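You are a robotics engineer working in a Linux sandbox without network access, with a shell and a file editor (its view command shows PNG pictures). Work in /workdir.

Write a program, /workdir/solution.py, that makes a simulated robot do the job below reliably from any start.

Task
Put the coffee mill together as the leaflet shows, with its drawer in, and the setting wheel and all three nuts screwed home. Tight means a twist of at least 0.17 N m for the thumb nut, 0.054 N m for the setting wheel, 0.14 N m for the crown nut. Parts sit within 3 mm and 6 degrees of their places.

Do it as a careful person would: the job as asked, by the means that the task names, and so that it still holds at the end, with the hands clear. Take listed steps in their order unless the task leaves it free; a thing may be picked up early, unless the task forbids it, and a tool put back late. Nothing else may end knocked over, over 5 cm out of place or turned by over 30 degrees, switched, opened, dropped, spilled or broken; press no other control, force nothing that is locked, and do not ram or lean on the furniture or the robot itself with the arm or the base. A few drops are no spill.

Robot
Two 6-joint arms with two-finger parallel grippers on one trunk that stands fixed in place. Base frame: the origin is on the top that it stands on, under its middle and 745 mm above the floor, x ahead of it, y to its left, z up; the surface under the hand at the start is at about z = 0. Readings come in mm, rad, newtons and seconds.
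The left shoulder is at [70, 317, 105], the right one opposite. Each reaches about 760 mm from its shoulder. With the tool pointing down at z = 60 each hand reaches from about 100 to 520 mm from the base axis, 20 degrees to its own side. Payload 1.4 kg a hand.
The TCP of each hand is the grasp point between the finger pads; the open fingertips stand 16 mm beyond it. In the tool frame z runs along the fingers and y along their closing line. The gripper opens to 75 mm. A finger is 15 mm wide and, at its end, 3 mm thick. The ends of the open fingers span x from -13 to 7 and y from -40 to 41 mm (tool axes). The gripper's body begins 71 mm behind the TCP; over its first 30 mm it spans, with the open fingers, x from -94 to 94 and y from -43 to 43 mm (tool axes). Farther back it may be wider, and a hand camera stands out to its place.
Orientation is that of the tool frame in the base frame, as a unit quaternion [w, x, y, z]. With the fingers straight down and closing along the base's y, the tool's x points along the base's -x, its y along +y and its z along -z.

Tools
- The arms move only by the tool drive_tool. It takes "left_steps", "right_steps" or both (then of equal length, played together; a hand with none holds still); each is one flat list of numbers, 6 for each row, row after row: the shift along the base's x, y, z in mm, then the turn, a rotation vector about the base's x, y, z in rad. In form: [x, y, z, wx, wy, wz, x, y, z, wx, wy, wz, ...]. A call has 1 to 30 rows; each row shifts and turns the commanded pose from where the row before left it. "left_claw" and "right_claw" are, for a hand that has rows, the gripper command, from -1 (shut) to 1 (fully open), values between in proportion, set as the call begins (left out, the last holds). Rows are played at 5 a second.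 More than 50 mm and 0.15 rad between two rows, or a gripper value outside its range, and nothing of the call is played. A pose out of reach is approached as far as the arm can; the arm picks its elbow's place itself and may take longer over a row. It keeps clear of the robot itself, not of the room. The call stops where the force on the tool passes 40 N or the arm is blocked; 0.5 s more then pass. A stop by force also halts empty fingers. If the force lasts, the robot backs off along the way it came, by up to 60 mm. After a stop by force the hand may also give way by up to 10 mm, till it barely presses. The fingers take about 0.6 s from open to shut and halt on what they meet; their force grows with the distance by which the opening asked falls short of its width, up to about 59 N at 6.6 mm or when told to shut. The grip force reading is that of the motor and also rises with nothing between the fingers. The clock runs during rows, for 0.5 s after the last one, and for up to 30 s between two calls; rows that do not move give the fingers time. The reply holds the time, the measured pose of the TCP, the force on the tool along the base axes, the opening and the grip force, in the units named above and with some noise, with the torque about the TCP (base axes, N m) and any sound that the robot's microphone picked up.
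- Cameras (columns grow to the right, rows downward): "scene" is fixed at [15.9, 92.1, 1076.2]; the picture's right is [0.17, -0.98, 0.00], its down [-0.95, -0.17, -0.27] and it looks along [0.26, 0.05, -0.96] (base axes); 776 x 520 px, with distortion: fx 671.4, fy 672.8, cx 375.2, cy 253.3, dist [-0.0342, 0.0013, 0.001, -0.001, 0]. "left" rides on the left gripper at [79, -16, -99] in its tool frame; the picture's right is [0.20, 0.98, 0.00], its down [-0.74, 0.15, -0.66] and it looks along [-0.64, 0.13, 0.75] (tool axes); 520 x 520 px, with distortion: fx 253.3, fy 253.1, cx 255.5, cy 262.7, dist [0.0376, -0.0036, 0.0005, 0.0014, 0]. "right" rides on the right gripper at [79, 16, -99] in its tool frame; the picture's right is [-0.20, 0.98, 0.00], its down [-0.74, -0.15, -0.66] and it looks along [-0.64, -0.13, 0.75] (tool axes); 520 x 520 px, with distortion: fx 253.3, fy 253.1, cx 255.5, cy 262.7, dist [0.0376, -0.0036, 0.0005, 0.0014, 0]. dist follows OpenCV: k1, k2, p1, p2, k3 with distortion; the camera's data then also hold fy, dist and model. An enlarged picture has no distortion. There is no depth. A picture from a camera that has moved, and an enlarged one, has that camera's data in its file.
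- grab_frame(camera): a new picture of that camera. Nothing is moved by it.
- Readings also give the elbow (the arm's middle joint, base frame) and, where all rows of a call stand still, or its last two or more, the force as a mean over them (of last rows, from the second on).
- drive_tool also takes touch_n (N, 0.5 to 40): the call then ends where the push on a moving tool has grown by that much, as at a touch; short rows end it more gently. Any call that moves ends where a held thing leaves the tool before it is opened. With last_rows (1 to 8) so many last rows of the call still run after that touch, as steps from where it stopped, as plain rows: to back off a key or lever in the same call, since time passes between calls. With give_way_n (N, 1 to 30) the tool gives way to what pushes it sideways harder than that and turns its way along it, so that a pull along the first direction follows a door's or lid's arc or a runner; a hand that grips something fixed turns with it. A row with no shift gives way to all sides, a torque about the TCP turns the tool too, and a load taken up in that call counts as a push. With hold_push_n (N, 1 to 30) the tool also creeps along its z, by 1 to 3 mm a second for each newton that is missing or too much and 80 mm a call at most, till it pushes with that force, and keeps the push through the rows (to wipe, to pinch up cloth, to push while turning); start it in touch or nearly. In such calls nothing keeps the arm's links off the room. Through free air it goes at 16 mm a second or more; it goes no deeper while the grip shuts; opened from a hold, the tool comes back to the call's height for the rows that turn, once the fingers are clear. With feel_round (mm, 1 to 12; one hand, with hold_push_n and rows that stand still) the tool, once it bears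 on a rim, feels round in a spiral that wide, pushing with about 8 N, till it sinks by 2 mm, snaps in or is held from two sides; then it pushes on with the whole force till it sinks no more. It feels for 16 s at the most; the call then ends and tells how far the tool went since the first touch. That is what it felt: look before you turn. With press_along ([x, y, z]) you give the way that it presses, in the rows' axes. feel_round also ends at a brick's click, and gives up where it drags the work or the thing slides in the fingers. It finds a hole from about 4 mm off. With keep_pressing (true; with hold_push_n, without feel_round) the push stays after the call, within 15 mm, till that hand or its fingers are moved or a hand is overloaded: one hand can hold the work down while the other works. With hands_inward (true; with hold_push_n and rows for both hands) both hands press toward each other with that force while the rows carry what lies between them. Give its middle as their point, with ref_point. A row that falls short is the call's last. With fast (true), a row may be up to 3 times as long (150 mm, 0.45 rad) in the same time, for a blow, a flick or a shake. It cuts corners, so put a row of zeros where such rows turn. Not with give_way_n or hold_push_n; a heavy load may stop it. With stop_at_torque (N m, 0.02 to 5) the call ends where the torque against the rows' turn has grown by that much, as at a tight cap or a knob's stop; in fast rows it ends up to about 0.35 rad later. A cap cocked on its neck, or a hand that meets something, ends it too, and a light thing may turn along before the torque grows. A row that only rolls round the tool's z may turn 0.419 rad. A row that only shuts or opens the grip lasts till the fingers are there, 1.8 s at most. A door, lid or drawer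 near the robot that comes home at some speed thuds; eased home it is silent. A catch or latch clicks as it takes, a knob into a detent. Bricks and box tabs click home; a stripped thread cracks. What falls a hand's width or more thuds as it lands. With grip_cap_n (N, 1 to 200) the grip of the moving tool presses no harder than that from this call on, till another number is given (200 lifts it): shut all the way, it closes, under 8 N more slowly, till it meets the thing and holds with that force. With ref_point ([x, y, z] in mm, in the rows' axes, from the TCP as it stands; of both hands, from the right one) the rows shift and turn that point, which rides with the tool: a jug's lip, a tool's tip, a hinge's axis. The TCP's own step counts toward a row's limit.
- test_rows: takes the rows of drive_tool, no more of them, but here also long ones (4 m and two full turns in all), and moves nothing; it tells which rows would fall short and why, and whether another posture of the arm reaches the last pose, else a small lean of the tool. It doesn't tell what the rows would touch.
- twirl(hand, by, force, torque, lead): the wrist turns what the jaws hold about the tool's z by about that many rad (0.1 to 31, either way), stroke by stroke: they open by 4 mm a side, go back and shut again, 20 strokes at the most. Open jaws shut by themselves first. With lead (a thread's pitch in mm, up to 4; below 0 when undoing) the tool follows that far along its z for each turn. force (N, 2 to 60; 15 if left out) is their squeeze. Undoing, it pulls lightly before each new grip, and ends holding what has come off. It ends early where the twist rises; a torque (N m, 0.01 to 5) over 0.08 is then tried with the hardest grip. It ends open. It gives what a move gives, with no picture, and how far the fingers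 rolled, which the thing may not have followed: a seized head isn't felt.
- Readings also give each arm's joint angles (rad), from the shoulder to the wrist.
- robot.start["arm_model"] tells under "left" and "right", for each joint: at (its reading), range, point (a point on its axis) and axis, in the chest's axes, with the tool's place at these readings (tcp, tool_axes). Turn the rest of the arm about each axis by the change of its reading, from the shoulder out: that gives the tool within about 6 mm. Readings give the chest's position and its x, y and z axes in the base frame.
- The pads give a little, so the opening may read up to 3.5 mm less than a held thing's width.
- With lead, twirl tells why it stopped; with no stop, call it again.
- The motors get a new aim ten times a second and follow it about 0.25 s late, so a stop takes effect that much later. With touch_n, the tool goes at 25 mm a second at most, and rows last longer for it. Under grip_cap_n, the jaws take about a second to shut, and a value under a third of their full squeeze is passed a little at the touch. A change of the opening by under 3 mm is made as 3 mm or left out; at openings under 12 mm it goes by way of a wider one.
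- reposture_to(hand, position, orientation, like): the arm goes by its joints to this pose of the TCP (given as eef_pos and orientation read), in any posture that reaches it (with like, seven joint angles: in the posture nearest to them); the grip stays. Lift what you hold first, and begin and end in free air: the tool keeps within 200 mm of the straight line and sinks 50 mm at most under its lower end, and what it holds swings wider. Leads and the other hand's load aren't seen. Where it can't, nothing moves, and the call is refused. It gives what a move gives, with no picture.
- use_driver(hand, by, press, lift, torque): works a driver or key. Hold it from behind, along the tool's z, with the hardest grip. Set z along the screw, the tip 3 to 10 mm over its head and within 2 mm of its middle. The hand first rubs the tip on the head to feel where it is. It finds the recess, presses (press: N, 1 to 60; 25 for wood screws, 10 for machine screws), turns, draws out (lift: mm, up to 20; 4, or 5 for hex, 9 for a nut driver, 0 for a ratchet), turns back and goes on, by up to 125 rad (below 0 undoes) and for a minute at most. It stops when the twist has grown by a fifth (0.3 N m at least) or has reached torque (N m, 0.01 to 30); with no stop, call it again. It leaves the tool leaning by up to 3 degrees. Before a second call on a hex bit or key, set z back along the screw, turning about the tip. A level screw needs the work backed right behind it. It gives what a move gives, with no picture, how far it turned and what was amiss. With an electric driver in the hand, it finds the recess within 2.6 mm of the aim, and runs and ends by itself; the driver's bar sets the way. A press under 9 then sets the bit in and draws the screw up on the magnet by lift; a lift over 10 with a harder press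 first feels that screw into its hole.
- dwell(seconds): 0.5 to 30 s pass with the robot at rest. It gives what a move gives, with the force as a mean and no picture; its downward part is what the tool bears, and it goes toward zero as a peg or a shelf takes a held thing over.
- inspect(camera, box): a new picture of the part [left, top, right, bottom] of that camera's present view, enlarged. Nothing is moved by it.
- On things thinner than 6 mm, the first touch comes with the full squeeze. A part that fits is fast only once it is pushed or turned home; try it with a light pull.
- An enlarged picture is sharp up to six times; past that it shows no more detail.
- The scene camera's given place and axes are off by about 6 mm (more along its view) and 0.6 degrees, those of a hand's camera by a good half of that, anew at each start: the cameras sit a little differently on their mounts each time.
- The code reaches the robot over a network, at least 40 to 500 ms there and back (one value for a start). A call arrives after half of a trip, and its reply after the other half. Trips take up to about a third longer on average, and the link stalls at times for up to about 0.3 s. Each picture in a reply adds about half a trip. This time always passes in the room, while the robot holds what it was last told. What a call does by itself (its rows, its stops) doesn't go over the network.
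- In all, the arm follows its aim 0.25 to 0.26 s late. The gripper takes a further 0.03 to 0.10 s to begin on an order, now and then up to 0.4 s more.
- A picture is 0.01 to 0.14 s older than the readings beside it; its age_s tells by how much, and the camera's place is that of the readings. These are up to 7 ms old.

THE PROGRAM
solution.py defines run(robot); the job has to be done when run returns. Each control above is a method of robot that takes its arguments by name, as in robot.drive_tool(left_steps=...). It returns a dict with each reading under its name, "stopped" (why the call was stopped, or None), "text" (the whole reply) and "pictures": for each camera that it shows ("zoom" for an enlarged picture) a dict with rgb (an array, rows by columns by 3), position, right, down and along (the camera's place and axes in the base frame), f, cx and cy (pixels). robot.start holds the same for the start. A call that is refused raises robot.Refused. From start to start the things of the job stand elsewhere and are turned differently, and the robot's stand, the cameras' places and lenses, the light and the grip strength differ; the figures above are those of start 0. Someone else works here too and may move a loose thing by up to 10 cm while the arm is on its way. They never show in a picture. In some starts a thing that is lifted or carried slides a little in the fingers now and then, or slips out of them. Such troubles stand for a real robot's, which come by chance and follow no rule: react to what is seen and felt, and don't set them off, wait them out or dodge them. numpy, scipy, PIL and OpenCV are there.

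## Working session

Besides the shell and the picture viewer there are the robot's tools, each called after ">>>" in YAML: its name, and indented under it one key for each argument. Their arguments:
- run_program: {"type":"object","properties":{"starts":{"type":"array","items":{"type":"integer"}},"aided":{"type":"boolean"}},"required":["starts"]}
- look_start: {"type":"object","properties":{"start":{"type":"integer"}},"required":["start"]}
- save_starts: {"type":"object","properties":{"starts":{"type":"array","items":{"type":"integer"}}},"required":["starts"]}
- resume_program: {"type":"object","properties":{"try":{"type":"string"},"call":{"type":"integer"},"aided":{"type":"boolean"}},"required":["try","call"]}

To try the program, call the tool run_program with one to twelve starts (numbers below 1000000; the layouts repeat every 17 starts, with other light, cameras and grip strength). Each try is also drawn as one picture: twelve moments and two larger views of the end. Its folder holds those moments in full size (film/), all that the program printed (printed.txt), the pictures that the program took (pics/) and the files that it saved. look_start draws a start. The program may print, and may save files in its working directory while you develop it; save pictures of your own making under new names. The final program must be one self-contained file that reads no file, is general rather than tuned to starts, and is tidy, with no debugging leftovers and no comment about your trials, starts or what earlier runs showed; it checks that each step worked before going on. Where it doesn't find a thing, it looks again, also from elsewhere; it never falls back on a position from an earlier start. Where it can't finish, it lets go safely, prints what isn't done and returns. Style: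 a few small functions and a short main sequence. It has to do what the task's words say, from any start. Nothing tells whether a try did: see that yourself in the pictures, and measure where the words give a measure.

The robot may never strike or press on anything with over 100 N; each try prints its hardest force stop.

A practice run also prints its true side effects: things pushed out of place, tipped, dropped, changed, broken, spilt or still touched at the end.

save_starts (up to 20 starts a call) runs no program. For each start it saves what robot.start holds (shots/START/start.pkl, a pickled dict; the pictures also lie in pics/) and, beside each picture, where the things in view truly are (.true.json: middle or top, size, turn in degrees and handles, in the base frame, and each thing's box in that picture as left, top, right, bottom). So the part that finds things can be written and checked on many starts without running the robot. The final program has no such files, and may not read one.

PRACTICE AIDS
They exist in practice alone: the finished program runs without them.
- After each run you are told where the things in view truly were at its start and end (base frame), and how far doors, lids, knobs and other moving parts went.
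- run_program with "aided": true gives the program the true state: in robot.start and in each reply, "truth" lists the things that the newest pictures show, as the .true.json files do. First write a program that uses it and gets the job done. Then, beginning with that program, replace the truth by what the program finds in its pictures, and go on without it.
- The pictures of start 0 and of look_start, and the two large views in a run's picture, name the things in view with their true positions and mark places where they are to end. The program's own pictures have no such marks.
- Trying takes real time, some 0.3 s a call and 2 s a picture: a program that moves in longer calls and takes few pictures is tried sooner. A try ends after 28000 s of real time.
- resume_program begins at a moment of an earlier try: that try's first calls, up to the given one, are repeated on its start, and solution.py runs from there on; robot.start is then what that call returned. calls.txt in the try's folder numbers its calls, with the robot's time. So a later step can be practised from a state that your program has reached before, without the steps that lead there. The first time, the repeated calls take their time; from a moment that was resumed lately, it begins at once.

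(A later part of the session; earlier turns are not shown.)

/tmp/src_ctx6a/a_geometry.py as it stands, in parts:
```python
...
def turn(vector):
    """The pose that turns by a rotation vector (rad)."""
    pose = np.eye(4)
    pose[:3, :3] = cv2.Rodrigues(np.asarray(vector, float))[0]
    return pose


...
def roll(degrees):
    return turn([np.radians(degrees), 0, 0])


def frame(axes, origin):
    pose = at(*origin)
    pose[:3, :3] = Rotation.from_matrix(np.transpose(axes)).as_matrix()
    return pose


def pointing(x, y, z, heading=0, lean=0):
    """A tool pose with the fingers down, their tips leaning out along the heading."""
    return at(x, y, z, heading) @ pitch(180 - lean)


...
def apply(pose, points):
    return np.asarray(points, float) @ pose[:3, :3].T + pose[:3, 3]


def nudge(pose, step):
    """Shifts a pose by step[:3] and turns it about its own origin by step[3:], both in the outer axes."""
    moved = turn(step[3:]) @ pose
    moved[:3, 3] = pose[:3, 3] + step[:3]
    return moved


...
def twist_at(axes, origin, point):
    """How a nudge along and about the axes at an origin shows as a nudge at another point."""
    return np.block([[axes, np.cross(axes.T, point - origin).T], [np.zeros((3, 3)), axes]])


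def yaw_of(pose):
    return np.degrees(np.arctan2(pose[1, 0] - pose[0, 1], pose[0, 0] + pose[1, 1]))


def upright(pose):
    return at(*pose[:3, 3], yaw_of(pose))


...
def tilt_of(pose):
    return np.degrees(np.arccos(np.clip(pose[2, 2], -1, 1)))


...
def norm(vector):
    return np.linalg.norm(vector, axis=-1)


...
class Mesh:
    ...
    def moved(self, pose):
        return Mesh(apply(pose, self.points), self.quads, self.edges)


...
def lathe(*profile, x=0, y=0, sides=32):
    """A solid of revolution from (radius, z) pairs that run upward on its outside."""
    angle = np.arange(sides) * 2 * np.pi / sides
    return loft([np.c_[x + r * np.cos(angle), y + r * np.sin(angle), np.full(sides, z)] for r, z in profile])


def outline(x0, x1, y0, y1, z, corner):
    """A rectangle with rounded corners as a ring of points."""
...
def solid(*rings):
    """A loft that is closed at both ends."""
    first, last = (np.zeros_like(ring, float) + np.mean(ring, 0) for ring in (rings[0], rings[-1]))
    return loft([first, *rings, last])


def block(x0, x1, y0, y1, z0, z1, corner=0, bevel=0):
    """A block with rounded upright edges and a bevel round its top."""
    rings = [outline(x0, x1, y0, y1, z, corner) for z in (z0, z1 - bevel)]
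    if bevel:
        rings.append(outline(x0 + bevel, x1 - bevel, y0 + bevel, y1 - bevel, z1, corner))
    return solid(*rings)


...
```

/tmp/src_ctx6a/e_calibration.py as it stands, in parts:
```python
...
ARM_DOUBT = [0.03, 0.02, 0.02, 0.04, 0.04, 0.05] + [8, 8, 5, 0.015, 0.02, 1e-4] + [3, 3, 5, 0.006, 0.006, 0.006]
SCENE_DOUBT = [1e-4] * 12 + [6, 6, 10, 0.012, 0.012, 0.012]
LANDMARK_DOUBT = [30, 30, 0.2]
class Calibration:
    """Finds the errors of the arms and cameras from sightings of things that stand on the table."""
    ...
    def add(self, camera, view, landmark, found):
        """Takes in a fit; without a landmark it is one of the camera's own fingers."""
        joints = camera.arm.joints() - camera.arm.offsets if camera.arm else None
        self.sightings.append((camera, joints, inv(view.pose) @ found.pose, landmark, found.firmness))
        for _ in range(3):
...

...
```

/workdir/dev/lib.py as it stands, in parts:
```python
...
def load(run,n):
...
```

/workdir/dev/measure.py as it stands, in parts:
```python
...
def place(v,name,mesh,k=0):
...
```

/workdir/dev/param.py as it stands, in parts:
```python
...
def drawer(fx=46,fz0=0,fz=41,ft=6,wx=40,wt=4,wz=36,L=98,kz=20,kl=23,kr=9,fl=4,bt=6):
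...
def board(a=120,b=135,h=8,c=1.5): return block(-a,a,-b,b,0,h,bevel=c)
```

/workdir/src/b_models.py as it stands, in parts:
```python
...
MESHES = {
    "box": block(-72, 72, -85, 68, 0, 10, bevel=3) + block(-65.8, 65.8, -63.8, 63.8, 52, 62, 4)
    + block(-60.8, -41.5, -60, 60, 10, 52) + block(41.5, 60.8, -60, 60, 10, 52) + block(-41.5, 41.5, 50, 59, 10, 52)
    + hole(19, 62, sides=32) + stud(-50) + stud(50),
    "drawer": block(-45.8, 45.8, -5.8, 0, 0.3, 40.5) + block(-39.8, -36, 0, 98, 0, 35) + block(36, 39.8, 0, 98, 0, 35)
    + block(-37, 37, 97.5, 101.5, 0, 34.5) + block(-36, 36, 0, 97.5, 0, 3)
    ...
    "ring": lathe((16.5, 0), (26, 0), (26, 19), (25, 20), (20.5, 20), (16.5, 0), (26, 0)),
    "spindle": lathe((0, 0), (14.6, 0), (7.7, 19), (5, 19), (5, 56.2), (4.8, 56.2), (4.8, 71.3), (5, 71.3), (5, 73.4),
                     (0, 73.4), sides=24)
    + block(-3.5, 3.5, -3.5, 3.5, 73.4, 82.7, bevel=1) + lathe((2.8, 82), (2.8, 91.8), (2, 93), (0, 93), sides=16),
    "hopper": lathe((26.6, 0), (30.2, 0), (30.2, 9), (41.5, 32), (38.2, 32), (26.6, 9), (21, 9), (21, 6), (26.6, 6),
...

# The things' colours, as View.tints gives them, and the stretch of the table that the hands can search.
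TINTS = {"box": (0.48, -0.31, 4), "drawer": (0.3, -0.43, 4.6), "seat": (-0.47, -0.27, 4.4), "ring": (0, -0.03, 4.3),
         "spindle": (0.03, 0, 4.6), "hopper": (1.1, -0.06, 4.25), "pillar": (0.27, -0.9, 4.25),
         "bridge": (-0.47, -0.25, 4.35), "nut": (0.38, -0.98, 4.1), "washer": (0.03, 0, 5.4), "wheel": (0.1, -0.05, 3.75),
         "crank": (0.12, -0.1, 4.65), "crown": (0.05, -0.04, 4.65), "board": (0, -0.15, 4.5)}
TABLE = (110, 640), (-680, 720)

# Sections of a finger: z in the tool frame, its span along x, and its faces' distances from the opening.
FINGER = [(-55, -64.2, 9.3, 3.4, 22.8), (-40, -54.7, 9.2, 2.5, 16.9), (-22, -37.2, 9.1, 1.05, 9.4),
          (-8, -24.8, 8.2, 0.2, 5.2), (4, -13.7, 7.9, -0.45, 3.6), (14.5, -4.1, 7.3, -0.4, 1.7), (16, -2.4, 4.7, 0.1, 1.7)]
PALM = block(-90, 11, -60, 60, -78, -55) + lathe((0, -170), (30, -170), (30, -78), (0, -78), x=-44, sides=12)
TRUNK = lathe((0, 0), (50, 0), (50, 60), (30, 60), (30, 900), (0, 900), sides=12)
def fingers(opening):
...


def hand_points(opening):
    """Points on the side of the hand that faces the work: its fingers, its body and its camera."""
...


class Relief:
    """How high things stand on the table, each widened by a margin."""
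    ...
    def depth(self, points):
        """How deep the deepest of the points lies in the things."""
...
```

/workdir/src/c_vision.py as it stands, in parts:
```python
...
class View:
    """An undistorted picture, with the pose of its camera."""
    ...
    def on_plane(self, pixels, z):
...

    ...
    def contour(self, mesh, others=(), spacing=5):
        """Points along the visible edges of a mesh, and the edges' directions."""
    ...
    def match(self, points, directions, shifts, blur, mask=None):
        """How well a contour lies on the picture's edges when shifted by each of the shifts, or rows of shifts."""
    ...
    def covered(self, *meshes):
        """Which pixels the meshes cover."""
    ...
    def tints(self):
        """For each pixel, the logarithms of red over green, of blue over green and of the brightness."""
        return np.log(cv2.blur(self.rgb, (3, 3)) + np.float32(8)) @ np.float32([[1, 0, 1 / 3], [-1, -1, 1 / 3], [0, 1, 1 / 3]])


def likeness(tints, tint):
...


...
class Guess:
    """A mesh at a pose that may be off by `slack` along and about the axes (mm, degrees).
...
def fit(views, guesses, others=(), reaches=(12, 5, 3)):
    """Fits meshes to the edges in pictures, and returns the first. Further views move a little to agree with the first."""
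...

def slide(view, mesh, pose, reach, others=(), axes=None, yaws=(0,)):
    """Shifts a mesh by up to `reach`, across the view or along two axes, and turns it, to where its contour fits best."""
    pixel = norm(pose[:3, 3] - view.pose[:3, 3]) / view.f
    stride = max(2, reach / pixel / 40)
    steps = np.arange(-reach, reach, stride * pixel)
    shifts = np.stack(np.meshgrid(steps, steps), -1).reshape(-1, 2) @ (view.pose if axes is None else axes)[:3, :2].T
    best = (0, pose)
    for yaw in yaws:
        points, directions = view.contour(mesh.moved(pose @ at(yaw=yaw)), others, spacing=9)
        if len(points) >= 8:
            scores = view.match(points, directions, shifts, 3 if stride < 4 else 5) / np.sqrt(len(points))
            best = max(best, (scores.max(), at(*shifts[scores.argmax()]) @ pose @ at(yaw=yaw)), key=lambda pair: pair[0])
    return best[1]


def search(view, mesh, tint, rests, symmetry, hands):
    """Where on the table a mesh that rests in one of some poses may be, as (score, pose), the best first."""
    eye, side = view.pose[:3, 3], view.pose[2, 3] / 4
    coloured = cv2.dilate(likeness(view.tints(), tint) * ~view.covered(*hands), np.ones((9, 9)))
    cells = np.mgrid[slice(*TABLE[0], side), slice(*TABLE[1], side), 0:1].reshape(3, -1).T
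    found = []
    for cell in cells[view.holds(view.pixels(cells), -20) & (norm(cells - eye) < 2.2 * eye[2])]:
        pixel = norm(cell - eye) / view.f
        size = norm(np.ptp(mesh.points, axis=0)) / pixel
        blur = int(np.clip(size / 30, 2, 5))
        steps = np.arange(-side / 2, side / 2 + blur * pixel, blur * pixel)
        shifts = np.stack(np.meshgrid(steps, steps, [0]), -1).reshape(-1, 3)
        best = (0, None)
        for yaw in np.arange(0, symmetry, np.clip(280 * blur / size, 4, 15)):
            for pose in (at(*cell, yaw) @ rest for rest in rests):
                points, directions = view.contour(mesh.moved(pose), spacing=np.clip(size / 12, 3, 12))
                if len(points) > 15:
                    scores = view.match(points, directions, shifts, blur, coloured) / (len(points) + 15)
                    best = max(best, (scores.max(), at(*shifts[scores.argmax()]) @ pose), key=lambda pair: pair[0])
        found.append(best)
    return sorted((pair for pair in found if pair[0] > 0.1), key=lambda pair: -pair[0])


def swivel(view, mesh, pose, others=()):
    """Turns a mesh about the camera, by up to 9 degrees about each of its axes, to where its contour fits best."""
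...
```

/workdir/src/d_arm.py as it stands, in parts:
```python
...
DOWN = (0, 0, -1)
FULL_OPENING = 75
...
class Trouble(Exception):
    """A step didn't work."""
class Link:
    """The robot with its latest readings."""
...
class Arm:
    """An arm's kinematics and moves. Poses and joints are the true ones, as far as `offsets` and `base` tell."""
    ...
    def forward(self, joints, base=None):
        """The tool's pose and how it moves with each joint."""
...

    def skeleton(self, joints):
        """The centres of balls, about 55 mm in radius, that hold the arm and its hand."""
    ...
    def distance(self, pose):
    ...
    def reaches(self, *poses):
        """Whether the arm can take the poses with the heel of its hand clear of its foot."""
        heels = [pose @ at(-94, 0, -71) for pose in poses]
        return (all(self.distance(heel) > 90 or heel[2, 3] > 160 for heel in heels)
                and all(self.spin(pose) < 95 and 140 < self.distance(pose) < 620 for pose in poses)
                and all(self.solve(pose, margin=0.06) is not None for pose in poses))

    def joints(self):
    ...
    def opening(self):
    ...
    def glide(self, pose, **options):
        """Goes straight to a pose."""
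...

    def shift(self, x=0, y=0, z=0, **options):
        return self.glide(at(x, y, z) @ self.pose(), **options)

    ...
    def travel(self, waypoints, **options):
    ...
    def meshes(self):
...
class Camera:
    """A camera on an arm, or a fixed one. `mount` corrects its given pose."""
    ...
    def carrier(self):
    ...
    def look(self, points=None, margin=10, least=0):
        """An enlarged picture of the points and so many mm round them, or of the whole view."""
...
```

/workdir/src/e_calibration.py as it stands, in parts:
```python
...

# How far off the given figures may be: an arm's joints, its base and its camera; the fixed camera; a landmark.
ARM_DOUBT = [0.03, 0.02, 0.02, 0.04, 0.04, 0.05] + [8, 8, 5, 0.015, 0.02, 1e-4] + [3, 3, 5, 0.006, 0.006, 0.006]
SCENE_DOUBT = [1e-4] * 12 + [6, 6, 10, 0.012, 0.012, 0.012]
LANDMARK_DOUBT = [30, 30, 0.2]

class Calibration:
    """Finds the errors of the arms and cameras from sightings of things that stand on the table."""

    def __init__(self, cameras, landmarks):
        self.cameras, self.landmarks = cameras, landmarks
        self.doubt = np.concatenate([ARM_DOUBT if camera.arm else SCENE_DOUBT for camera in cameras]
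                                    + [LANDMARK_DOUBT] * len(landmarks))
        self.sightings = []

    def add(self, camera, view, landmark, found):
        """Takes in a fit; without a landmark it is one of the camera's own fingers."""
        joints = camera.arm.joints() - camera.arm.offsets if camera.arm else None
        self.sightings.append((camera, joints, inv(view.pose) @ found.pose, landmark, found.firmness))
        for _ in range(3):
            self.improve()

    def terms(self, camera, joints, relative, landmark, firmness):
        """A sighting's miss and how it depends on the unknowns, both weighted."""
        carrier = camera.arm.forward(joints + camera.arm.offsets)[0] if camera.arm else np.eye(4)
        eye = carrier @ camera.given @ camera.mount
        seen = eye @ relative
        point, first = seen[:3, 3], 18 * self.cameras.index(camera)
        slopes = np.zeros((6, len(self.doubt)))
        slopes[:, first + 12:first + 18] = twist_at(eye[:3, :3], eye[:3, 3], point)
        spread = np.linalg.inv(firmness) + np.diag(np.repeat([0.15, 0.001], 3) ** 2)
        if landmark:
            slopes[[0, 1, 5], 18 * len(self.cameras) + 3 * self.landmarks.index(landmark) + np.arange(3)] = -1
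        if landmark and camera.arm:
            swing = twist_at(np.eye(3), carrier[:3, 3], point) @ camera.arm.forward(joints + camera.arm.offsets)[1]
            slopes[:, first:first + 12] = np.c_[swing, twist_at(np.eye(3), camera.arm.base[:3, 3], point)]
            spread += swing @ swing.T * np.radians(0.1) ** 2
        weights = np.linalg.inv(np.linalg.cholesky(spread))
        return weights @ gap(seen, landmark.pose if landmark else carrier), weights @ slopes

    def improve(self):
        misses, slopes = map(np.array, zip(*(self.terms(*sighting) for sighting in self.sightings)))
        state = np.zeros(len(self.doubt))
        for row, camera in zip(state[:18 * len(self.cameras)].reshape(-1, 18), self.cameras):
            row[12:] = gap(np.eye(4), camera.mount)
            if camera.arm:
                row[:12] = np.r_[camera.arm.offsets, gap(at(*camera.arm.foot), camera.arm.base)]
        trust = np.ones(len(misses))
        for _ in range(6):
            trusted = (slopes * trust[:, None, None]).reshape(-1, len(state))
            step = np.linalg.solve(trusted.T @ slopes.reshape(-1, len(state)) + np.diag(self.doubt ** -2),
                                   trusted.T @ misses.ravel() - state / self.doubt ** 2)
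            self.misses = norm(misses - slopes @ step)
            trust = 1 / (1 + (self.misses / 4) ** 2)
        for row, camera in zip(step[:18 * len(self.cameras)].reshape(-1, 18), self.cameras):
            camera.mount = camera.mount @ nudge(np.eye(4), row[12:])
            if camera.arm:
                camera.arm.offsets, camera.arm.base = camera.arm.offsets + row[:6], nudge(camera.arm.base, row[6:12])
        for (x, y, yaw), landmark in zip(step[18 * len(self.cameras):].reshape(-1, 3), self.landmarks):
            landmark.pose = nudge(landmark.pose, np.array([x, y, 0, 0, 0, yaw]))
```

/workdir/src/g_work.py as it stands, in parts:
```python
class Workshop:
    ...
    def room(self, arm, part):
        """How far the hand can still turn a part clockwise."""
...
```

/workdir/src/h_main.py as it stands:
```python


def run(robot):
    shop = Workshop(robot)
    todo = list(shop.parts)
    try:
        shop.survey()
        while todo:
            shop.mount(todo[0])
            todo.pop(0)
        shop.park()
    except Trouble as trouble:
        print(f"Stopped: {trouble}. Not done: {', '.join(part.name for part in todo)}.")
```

```bash
cd /workdir && mkdir -p old && cp -r src old/src_046 && python - <<'E'
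def sub(p,*pairs):
    s=open(p).read()
    for a,b in pairs:
        assert s.count(a)==1,(p,a,s.count(a)); s=s.replace(a,b)
    open(p,'w').write(s)
sub('src/b_models.py',
('''    "spindle": lathe((0, 0), (14.6, 0), (7.7, 19), (5, 19), (5, 56.2), (4.8, 56.2), (4.8, 71.3), (5, 71.3), (5, 73.4),
                     (0, 73.4), sides=24)
    + block(-3.5, 3.5, -3.5, 3.5, 73.4, 82.7, bevel=1) + lathe((2.8, 82), (2.8, 91.8), (2, 93), (0, 93), sides=16),''',
'''    "spindle": lathe((0, 0), (14.6, 0), (7.7, 19), (5, 19), (5, 56.2), (4.8, 57), (4.8, 71), (5, 71.3), (5, 73.4),
                     (4.3, 73.4), (4.3, 82.5), (2.8, 82.5), (2.8, 91.8), (2, 93), (0, 93), sides=24),'''),
('''FINGER = [(-55, -64.2, 9.3, 3.4, 22.8), (-40, -54.7, 9.2, 2.5, 16.9), (-22, -37.2, 9.1, 1.05, 9.4),
          (-8, -24.8, 8.2, 0.2, 5.2), (4, -13.7, 7.9, -0.45, 3.6), (14.5, -4.1, 7.3, -0.4, 1.7), (16, -2.4, 4.7, 0.1, 1.7)]''',
'''FINGER = [(-55, -64.2, 9.3, 3.75, 23.2), (-40, -54.7, 9.2, 2.85, 17.3), (-22, -37.2, 9.1, 1.4, 9.75),
          (-8, -24.8, 8.2, 0.55, 5.55), (4, -13.7, 7.9, -0.1, 3.95), (14.5, -4.1, 7.3, -0.05, 2.05),
          (16, -2.4, 4.7, 0.45, 2.05)]'''),
('''# The things' colours, as View.tints gives them, and the stretch of the table that the hands can search.
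''','''# The things' colours, as View.tints gives them.
'''),
('''TABLE = (110, 640), (-680, 720)
''','''# The turn after which a thing looks the same; round things are tried in steps of ROUND.
SYMMETRY, ROUND = {"box": 360, "drawer": 360, "crank": 360, "seat": 180, "bridge": 180, "board": 180}, 15
# The stretch of the table that the hands can search, along x and y.
TABLE = (110, 640), (-680, 720)
'''))
sub('src/c_vision.py',
('''        return np.log(cv2.blur(self.rgb, (3, 3)) + np.float32(8)) @ np.float32([[1, 0, 1 / 3], [-1, -1, 1 / 3], [0, 1, 1 / 3]])
''','''        mixes = np.float32([[1, 0, 1 / 3], [-1, -1, 1 / 3], [0, 1, 1 / 3]])
        return np.log(cv2.blur(self.rgb, (3, 3)) + np.float32(8)) @ mixes

    def tint_of(self, mesh, others):
        tints = self.tints()[self.covered(mesh) & ~self.covered(*others)]
        return np.median(tints, 0) if len(tints) else np.zeros(3)
'''),
('''def search(view, mesh, tint, rests, symmetry, hands):
    """Where on the table a mesh that rests in one of some poses may be, as (score, pose), the best first."""''',
'''def search(view, mesh, tint, rest, symmetry, others):
    """Where on the table a mesh may be, as (score, pose); rest is how it lies there, but for its place and turn."""'''),
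('~view.covered(*hands)','~view.covered(*others)'),
('''            for pose in (at(*cell, yaw) @ rest for rest in rests):
                points, directions = view.contour(mesh.moved(pose), spacing=np.clip(size / 12, 3, 12))
                if len(points) > 15:
                    scores = view.match(points, directions, shifts, blur, coloured) / (len(points) + 15)
                    best = max(best, (scores.max(), at(*shifts[scores.argmax()]) @ pose), key=lambda pair: pair[0])
        found.append(best)
    return sorted((pair for pair in found if pair[0] > 0.1), key=lambda pair: -pair[0])
''','''            pose = at(*cell, yaw) @ rest
            points, directions = view.contour(mesh.moved(pose), spacing=np.clip(size / 12, 3, 12))
            if len(points) > 15:
                scores = view.match(points, directions, shifts, blur, coloured) / (len(points) + 15)
                best = max(best, (scores.max(), at(*shifts[scores.argmax()]) @ pose), key=lambda pair: pair[0])
        if best[0] > 0.1:
            found.append(best)
    return found
'''),
('''def slide(view''','''def best_of(guesses):
    return max(guesses, key=lambda guess: guess.support)


def slide(view'''))
sub('src/d_arm.py',
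('''        """Whether the arm can take the poses with the heel of its hand clear of its foot."""
        heels = [pose @ at(-94, 0, -71) for pose in poses]
        return (all(self.distance(heel) > 90 or heel[2, 3] > 160 for heel in heels)''',
'''        """Whether the arm can take the poses with its camera clear of its foot."""
        cameras = [pose @ at(100, 0, -95) for pose in poses]
        return (all(self.distance(camera) > 85 or camera[2, 3] > 190 for camera in cameras)'''),
('''    def shift(self''','''    def land(self, pose):
        """Comes down onto a pose, with more pushes where the joints stick short of it."""
        for _ in range(4):
            miss = gap(pose, self.pose())
            if miss[2] > 0.7 or norm(miss[:2]) > 2:
                self.glide(pose)

    def shift(self'''))
sub('src/e_calibration.py',
('''# How far off the given figures may be: an arm's joints, its base and its camera; the fixed camera; a landmark.''',
 '''# How far off the given figures may be: an arm's joints, its base and its camera; a landmark.'''),
('''SCENE_DOUBT = [1e-4] * 12 + [6, 6, 10, 0.012, 0.012, 0.012]
''',''),
('the arms and cameras from','the arms and their cameras from'),
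('''np.concatenate([ARM_DOUBT if camera.arm else SCENE_DOUBT for camera in cameras]
                                    + [LANDMARK_DOUBT] * len(landmarks))''','np.array(ARM_DOUBT * len(cameras) + LANDMARK_DOUBT * len(landmarks))'),
(' - camera.arm.offsets if camera.arm else None',' - camera.arm.offsets'),
('''        carrier = camera.arm.forward(joints + camera.arm.offsets)[0] if camera.arm else np.eye(4)
''','''        carrier, swing = camera.arm.forward(joints + camera.arm.offsets)
'''),
('''        if landmark and camera.arm:
            swing = twist_at(np.eye(3), carrier[:3, 3], point) @ camera.arm.forward(joints + camera.arm.offsets)[1]
''','''            swing = twist_at(np.eye(3), carrier[:3, 3], point) @ swing
'''),
('''            row[12:] = gap(np.eye(4), camera.mount)
            if camera.arm:
                row[:12] = np.r_[camera.arm.offsets, gap(at(*camera.arm.foot), camera.arm.base)]
''','''            row[:] = np.r_[camera.arm.offsets, gap(at(*camera.arm.foot), camera.arm.base), gap(np.eye(4), camera.mount)]
'''),
('''            if camera.arm:
                camera.arm.offsets''','''            camera.arm.offsets'''),
('''            landmark.pose = nudge(landmark.pose, np.array([x, y, 0, 0, 0, yaw]))''','''            if landmark.pose is not None:
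                landmark.pose = nudge(landmark.pose, np.array([x, y, 0, 0, 0, yaw]))'''))
E
cat > src/f_parts.py <<'E'


# ---------------------------------------------------------------- the job

class Grip:
    """How a kind of part is taken.

    point: where the fingertips take it; width: their opening there, below 0 where they are spread inside it;
    headings: those the tool may have in the part's frame; leans: those of the tool, the best first;
    drop: how far over its place it is let go.
    """

    def __init__(self, point, width, headings=range(0, 360, ROUND), leans=(15, 20, 25), drop=1.0):
        self.point, self.width, self.headings, self.leans, self.drop = point, width, headings, leans, drop
        self.open, self.shut = (min(width + 16, FULL_OPENING), 0) if width > 0 else (12, 8 - width)

    def fits(self, opening):
        """Whether the fingers' opening tells that they hold the part."""
        return abs(opening - abs(self.width) + 1.5) < min(abs(self.width) / 2, 3.5)

    def hold(self, heading, lean):
        """The tool's pose in the frame of the part."""
        x, y, z = self.point
        return pointing(x, y, z + 0.06 * lean, heading, lean) @ at(-1.5, 0, -10.7)


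GRIPS = {"box": Grip((0, 0, 57), -30, (90, 270), (0, 10, 20)),
         "drawer": Grip((0, -22, 19), 18, (90,), (25, 15)),
         "seat": Grip((0, 0, 4.5), 62, (0, 180), (10, 20), 6),
         "ring": Grip((0, 0, 11), 52, leans=(12, 18), drop=0.3),
         "spindle": Grip((0, 0, 46), 10),
         "hopper": Grip((0, 0, 8.5), -36, drop=3),
         "pillar": Grip((0, 0, 40), 14, drop=12),
         "bridge": Grip((0, 0, 3), 20, (0, 180)),
         "nut": Grip((0, 0, 6), 25, leans=(20, 25), drop=5.5),
         "washer": Grip((0, 0, 3.5), 22, drop=6),
         "wheel": Grip((0, 0, 5.5), 34, leans=(20, 25), drop=5),
         "crank": Grip((0, 0, 5), 20, (0, 180), (20, 25, 30)),
         "crown": Grip((0, 0, 6.5), 21, leans=(20, 25), drop=6)}
SQUARE = Grip((0, 0, 149.5), 7, (0, 90, 180, 270))
DRAWER_WALL = Grip((37.9, 50, 20), 4, (90, 270), (10, 20))
DRAWER_PUSH = Grip((0, -31, 19), 0, leans=(15, 25, 5))

# lead: mm a turn. push: how far (mm) the hand leans on the part as it runs down, which keeps the spindle from turning
# along; press: the same in newtons for tightening. It is tight when it resists with a twist (N m) over some steps
# (degrees); the spindle or the box then slips.
Thread = namedtuple("Thread", "lead push press twist steps step")


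class Part:
    """A thing on the table, at `pose`, or on the mill, at `place` in the box's frame.

    home: where it belongs there; entries: the heights at which it may catch on its way; mate: what it is centred on;
    origin: where it was taken from.
    """

    def __init__(self, name, kind, home=None, entries=(), mate=None, thread=None):
        self.name, self.kind, self.mesh, self.grip = name, kind, MESHES[kind], GRIPS.get(kind)
        self.symmetry = SYMMETRY.get(kind, ROUND)
        self.home, self.entries, self.mate, self.thread = home, entries, mate, thread
        self.pose = self.place = self.origin = None

    def levels(self):
        """The heights at which it can rest: on the table, on a board or on its props."""
        return [0] if self.home is None else [0, 8, 22 if self.kind == "spindle" else 16]

    def is_home(self, place):
        return norm(gap(self.home, place)[:3]) < 2.5 and tilt_of(place) < 5

    def settle(self, seen):
        """Takes note of where the part sits on the mill; what its seat fixes is known better than it is seen."""
        if not self.thread and not self.is_home(seen):
            self.place = seen
            return
        off = gap(self.home, seen @ at(z=70 * (self.kind == "spindle")))[:2]
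        play = 1.5 if self.mate or self.kind == "drawer" else 0.7 if self.kind == "seat" else 0.3
        x, y = self.home[:2, 3] + off * min(1, play / (norm(off) + 1e-9))
        self.place = at(x, y, (seen if self.thread else self.home)[2, 3], yaw_of(seen))

    def over(self, place):
        """Where the part is lined up before it goes to a place."""
        return at(0, -112, 3) @ place if self.kind == "drawer" else at(z=self.entries[0] + 5 - place[2, 3]) @ place


def parts_in_order():
    seat = Part("burr seat", "seat", at(z=62), [137.5, 122, 70])
    ring = Part("burr ring", "ring", at(z=67), [71, 69], seat)
    spindle = Part("spindle", "spindle", at(z=69), [77], seat)
    wheel = Part("setting wheel", "wheel", at(z=127.7), [162, 151.5, 142.4], spindle, Thread(1.5, 10, 24, 0.11, 3, 12))
    crank = Part("crank", "crank", at(z=142.4), [162, 151.5], wheel)
    return [Part("drawer", "drawer", at(0, -60, 10)), seat, ring, spindle,
            Part("hopper", "hopper", at(z=81), [87], ring),
            Part("first pillar", "pillar", at(-50, 0, 67), [137.5, 122]),
            Part("second pillar", "pillar", at(50, 0, 67), [137.5, 122]),
            Part("bridge", "bridge", at(z=117.7), [162, 151.5, 142.4, 137.5, 122], spindle),
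            Part("first thumb nut", "nut", at(-50, 0, 123.7), [137.5], thread=Thread(1, 0, 0, 0.3, 2, 3)),
            Part("second thumb nut", "nut", at(50, 0, 123.7), [137.5], thread=Thread(1, 0, 0, 0.3, 2, 3)),
            Part("thrust washer", "washer", at(z=123.7), [162, 151.5, 142.4], spindle),
            wheel, crank,
            Part("crown nut", "crown", at(z=151.4), [162], crank, Thread(1, 10, 32, 0.19, 4, 10))]
E
rm src/g_work.py src/h_main.py
cat > src/g_bench.py <<'E'


# ---------------------------------------------------------------- moving among the things

class Bench:
    """The robot and what it knows of the things on the table. `holder` is the arm that holds a part, the `load`,
    by a `grip`; `hold` is its tool's pose in that part's frame."""

    def __init__(self, robot):
        self.link = Link(robot)
        self.arms = [Arm(self.link, side) for side in ("left", "right")]
        self.cameras = {arm: Camera(self.link, arm.side, arm) for arm in self.arms}
        self.scene = Camera(self.link, "scene")
        self.box, self.parts = Part("box", "box"), parts_in_order()
        self.drawer, self.crank = self.parts[0], self.parts[-2]
        self.boards = [Part("first board", "board"), Part("second board", "board")]
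        self.fixtures = [TRUNK]
        self.holder = self.load = self.grip = self.hold = None
        self.skew = np.eye(4)

    def mill(self, *but):
        return sum((part.mesh.moved(part.place) for part in self.parts if part.place is not None and part not in but),
                   self.box.mesh)

    def mesh_of(self, thing):
        return self.mill() if thing is self.box else thing.mesh

    def hands(self):
        return [mesh for arm in self.arms for mesh in arm.meshes()]

    def things(self, *but):
        """The meshes of the mill and the loose parts where they stand, but for some."""
        return [(self.mill(*but) if thing is self.box else thing.mesh).moved(thing.pose)
                for thing in [*self.parts, self.box] if thing.pose is not None and thing not in but]

    def others(self, *but):
        return self.hands() + self.things(*but)

    def relief(self, margin, *but):
        """The things in the way. Where parts are yet to be found, all counts as tall as the tallest part."""
        if any(board.pose is None for board in self.boards):
            ground = [block(*TABLE[0], *TABLE[1], 0, 120)]
        else:
            tall = 107 * (sum(part.pose is None and part.place is None for part in self.parts) > 1)
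            ground = [board.mesh.moved(at(z=tall) @ board.pose) for board in self.boards]
        return Relief([*self.fixtures, *self.things(*but), *ground], margin)

    def other(self, arm):
        return self.arms[arm is self.arms[0]]

    def nearest(self, pose):
        return min(self.arms, key=lambda arm: arm.distance(pose))

    def is_clear(self, arm, waypoints):
        """Whether an arm keeps clear of the other one and of the trunk."""
        body = self.other(arm).skeleton(self.other(arm).joints())
        balls = np.vstack([arm.skeleton(joints) for joints in waypoints])
        return norm(balls[:, None] - body).min() > 135 and norm(balls[:, :2]).min() > 100

    def route(self, arm, pose, way=DOWN):
        if arm is self.holder:
            return arm.route(pose, self.relief(21, self.load), apply(inv(self.hold), self.load.mesh.points), way)
        return arm.route(pose, self.relief(21, *[self.load] * bool(self.holder)))

    def move(self, arm, pose, way=DOWN, opening=None):
        """Takes a hand to a pose. The other hand makes room."""
        waypoints = self.route(arm, pose, way)
        if not self.is_clear(arm, waypoints):
            self.withdraw(self.other(arm))
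        arm.travel(waypoints, opening=opening)

    def withdraw(self, arm, bearing=30):
        """Takes a hand to its own side."""
        stand = at(*arm.foot, 0, np.sign(arm.foot[1]) * bearing) @ pointing(240, 0, 175, 0, 20)
        arm.travel(self.route(arm, stand), opening=None if arm is self.holder else FULL_OPENING)

    def park(self):
        for arm in self.arms:
            self.withdraw(arm, 95)

    def overlook(self, arm, spot, spin=0, lean=15, height=200, opening=FULL_OPENING):
        """Takes a hand to where its camera looks down on a spot, or as near to that as it can. Returns the camera."""
        bearing, ahead = arm.bearing(spot), height * np.tan(np.radians(0.7 * lean + 10))
        wished = at(*spot[:2, 3], height, bearing + spin) @ pointing(-ahead, 0, 0, 0, lean)
        easy = at(*arm.foot, 0, np.clip(bearing, -75, 75)) @ pointing(250, 0, 170, spin, 25)
        stands = (nudge(wished, gap(wished, easy) * share) for share in np.linspace(0, 1, 21))
        stand = next((stand for stand in stands if arm.distance(stand) < 450 and arm.reaches(stand)), easy)
        lift = self.relief(20).depth(apply(stand, hand_points(opening))) + 15
        self.move(arm, arm.over(stand, max(lift, 0)), opening=opening)
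        return self.cameras[arm]
E
cat > src/h_lookout.py <<'E'


# ---------------------------------------------------------------- finding the things

class Lookout(Bench):
    def survey(self):
        """Finds the leaflet, the box, the boards and the parts, and the robot's own errors on the way."""
        self.park()
        self.fixtures += self.find_leaflet(self.scene.look())
        self.find([self.box])
        calibration = self.calibration = Calibration(list(self.cameras.values()), [self.box, *self.boards])
        for arm in self.arms:
            for opening, *stand in ((62, 0, 12, 190), (30, 60, 20, 185), (62, 0, 45, 200), (62, -60, 15, 175)):
                camera = self.overlook(arm, self.box.pose, *stand, opening)
                if stand[0] >= 0:
                    self.gauge_fingers(calibration, camera)
                self.gauge(calibration, camera, self.box)
            self.withdraw(arm, 95)
        self.find(self.boards)
        for arm in self.arms:
            near, far = sorted(self.boards, key=lambda board: arm.distance(board.pose))
            for board, *stand in ((far, 0, 20, 150), (far, 40, 5, 120), (near, 55, 12, 160), (near, 0, 12, 185),
                                  (near, -55, 22, 160), (near, 0, 0, 130)):
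                self.gauge(calibration, self.overlook(arm, board.pose, *stand), board)
        self.find(self.parts, [board.pose for board in self.boards])

    def find_leaflet(self, view):
        """The leaflet's stand, from the near edge of the largest white patch; nothing if it isn't seen."""
        pixels = np.moveaxis(np.mgrid[:view.size[1], :view.size[0]][::-1], 0, -1)
        whiteness = view.rgb.min(2) * (view.on_plane(pixels, 0)[..., 0] > 330)
        paper = cv2.morphologyEx(np.uint8(whiteness > 0.55 * np.percentile(whiteness, 99)), cv2.MORPH_CLOSE, np.ones((5, 5)))
        patch = max(cv2.findContours(paper, cv2.RETR_EXTERNAL, cv2.CHAIN_APPROX_SIMPLE)[0], key=cv2.contourArea)
        corners = view.on_plane(cv2.approxPolyDP(cv2.convexHull(patch), 4, True)[:, 0], 0)
        sides = [side for side in np.stack([corners, np.roll(corners, 1, 0)], 1) if abs(side[0, 1] - side[1, 1]) > 150]
        if not sides:
            return []
        right, left = sorted(min(sides, key=lambda side: side[:, 0].sum()), key=lambda corner: corner[1])
        width = norm(left - right)
        hidden = max(420 - width, 0)
        stand = solid(*[outline(0.4 * z, 250, -hidden, width + hidden, z, 0) for z in (0, 20, 45, 80, 120, 170, 220, 280)])
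        return [stand.moved(at(*right, np.degrees(np.arctan2(right[0] - left[0], left[1] - right[1]))))]

    def gauge_fingers(self, calibration, camera):
        """Tells the calibration where a camera sees its own fingers."""
        pose, mesh = camera.arm.pose(), fingers(camera.arm.opening())
        view = camera.look(apply(pose, [[0, -42, 25], [0, 42, 25], [0, 0, -25]]), 14)
        starts = [slide(view, mesh, at(*view.pose[:3, 2] * depth) @ pose, 7) for depth in (0, -6, 6, -12, 12)]
        found = best_of(fit([view], [Guess(mesh, start, [5, 5, 5, 1, 1, 1])], [PALM.moved(pose)], (16, 8, 4, 3))
                        for start in starts)
        if found.support > 0.6:
            calibration.add(camera, view, None, found)

    def gauge(self, calibration, camera, landmark):
        """Tells the calibration where a camera sees the box or a board."""
        view, others = camera.look(apply(landmark.pose, landmark.mesh.points), 35), self.others(landmark)
        if landmark is self.box:
            start, slack = swivel(view, landmark.mesh, landmark.pose, others), [15, 15, 15, 5, 5, 5]
        else:
            start, slack = slide(view, landmark.mesh, landmark.pose, 30, others, np.eye(4), (-2, 0, 2)), [6, 6, 4, 1.2, 1.2, 2]
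        found = fit([view], [Guess(landmark.mesh, start, slack)], others, (18, 10, 5, 3, 3))
        if found.support > 0.55:
            calibration.add(camera, view, landmark, found)

    def lookouts(self, spots):
        """Takes the hands from stand to stand, and gives the cameras to look with: first over some spots, then the
        fixed one, then all over the table."""
        for spin in (0, -50, 50) if spots else ():
            yield list({self.overlook(self.nearest(spot), spot, spin) for spot in spots})
        self.park()
        yield [self.scene]
        near = spots[0] if spots else at(330, 0)
        sweep = [at(x, y) for x in (230, 400) for y in range(-480, 561, 130)]
        for spot in sorted(sweep, key=lambda spot: norm(gap(spot, near)[:2])):
            yield [self.overlook(self.nearest(spot), spot)]
            yield [self.scene]

    def find(self, things, spots=()):
        """Finds things anew."""
        for cameras in self.lookouts(spots):
            views = [(camera, camera.look()) for camera in cameras]
            things = [thing for thing in things if not self.identify(thing, views)]
            if not things:
                return
        raise Trouble(f"the {things[0].name} can't be found")

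    def identify(self, thing, views):
        """Looks closely at the likeliest places of a thing in some cameras' views. Returns whether it is found."""
        mesh, tint, covers = self.mesh_of(thing), TINTS[thing.kind], self.others(thing)
        twins = [twin for twin in self.boards + self.parts
                 if twin.kind == thing.kind and twin is not thing and twin.pose is not None]
        covers += [twin.mesh.moved(twin.pose) for twin in twins]
        rest = at(z=np.mean(thing.levels()))
        places = [(score * likeness(view.tint_of(mesh.moved(pose), covers), tint) ** 0.5, pose, camera)
                  for camera, view in views for score, pose in search(view, mesh, tint, rest, thing.symmetry, covers)]
        best = (0.55, None)
        for score, pose, camera in sorted(places, key=lambda place: -place[0])[:4]:
            if score < 0.1 or best[0] > 0.7:
                break
            view, middle = camera.look(apply(pose, mesh.points), 20), at(*(mesh.points.min(0) + mesh.points.max(0)) / 2)
            turns = [pose @ middle @ at(yaw=yaw) @ inv(middle) for yaw in range(0, thing.symmetry, 90)]
            guess = self.locate(view, thing, turns, 20)
            is_new = all(norm(gap(twin.pose, guess.pose)[:2]) > np.ptp(mesh.points[:, 0]) / 2 + 5 for twin in twins)
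            if is_new and guess.seen > 60 and likeness(view.tint_of(mesh.moved(guess.pose), covers), tint) > 0.4:
                best = max(best, (guess.support, guess.pose), key=lambda pair: pair[0])
        if best[1] is not None:
            thing.pose = best[1]
        return best[1] is not None

    def locate(self, view, thing, poses, reach):
        """Fits a thing to a picture, near one of some poses. A part may also lie higher, lower or tilted."""
        mesh, others = self.mesh_of(thing), self.others(thing)

        def fitted(pose, slack):
            return fit([view], [Guess(mesh, pose, slack)], others, (12, 6, 4, 3))

        def sought(poses, slack):
            yaws = np.arange(-8, 9, 4) * reach / 20 if thing.symmetry > ROUND else [0]
            return best_of(fitted(slide(view, mesh, pose, reach, others, np.eye(4), yaws), slack) for pose in poses)

        if thing.home is None:
            guess = sought(poses, [5, 5, 1.5, 0.2, 0.2, 6] if self.is_calibrated else [15, 15, 15, 2, 2, 6])
        else:
            guess = sought(poses, [6, 6, 6, 3, 3, 6])
            if guess.support < 0.62:
                tilts = [at(z=z) @ upright(guess.pose) @ tilt(angle) for z, tilt, angle in
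                         [(-8, roll, 0), (8, roll, 0), (0, roll, 13), (0, roll, -13), (0, pitch, 13), (0, pitch, -13)]]
                guess = best_of([guess, sought(tilts, [6, 6, 6, 6, 6, 6])])
        eye, level = view.pose[:3, 3], min(thing.levels(), key=lambda level: abs(level - guess.pose[2, 3]))
        if thing.home is None or tilt_of(guess.pose) < 5 and abs(level - guess.pose[2, 3]) < 4.1:
            flat = at(*eye + (guess.pose[:3, 3] - eye) * (level - eye[2]) / (guess.pose[2, 3] - eye[2]), yaw_of(guess.pose))
            if thing.home is None:
                guess.pose = upright(guess.pose) if self.is_calibrated else flat
            else:
                guess = fitted(flat, [5, 5, 0.6, 0.1, 0.1, 6])
        return guess

    @property
    def is_calibrated(self):
        return self.parts[-1].pose is not None or self.drawer.place is not None

    def sight(self, arm, thing, reach=20):
        """Looks at a thing that stands about where it is thought to be."""
        for reach in (reach, 45):
            view = self.cameras[arm].look(apply(thing.pose, self.mesh_of(thing).points), reach + 5)
            if thing is self.box and self.crank.place is not None:
                self.follow_crank(view)
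            guess = self.locate(view, thing, [thing.pose], reach)
            if guess.support > 0.55:
                thing.pose = guess.pose
                return
        raise Trouble(f"the {thing.name} isn't where it was")

    def follow_crank(self, view):
        """Finds how the crank is turned on the mill."""
        mesh, others = self.crank.mesh, self.others(self.crank)
        for yaws in ([0], range(0, 360, 4)):
            start = slide(view, mesh, self.box.pose @ self.crank.place, 3, others, np.eye(4), yaws)
            guess = fit([view], [Guess(mesh, start, [1.5, 1.5, 1, 0.5, 0.5, 5])], others, (12, 6, 4, 3))
            if guess.support > 0.55:
                self.crank.place = at(*self.crank.place[:3, 3], yaw_of(inv(self.box.pose) @ guess.pose))
                return
E
```

```text
(no output)
```

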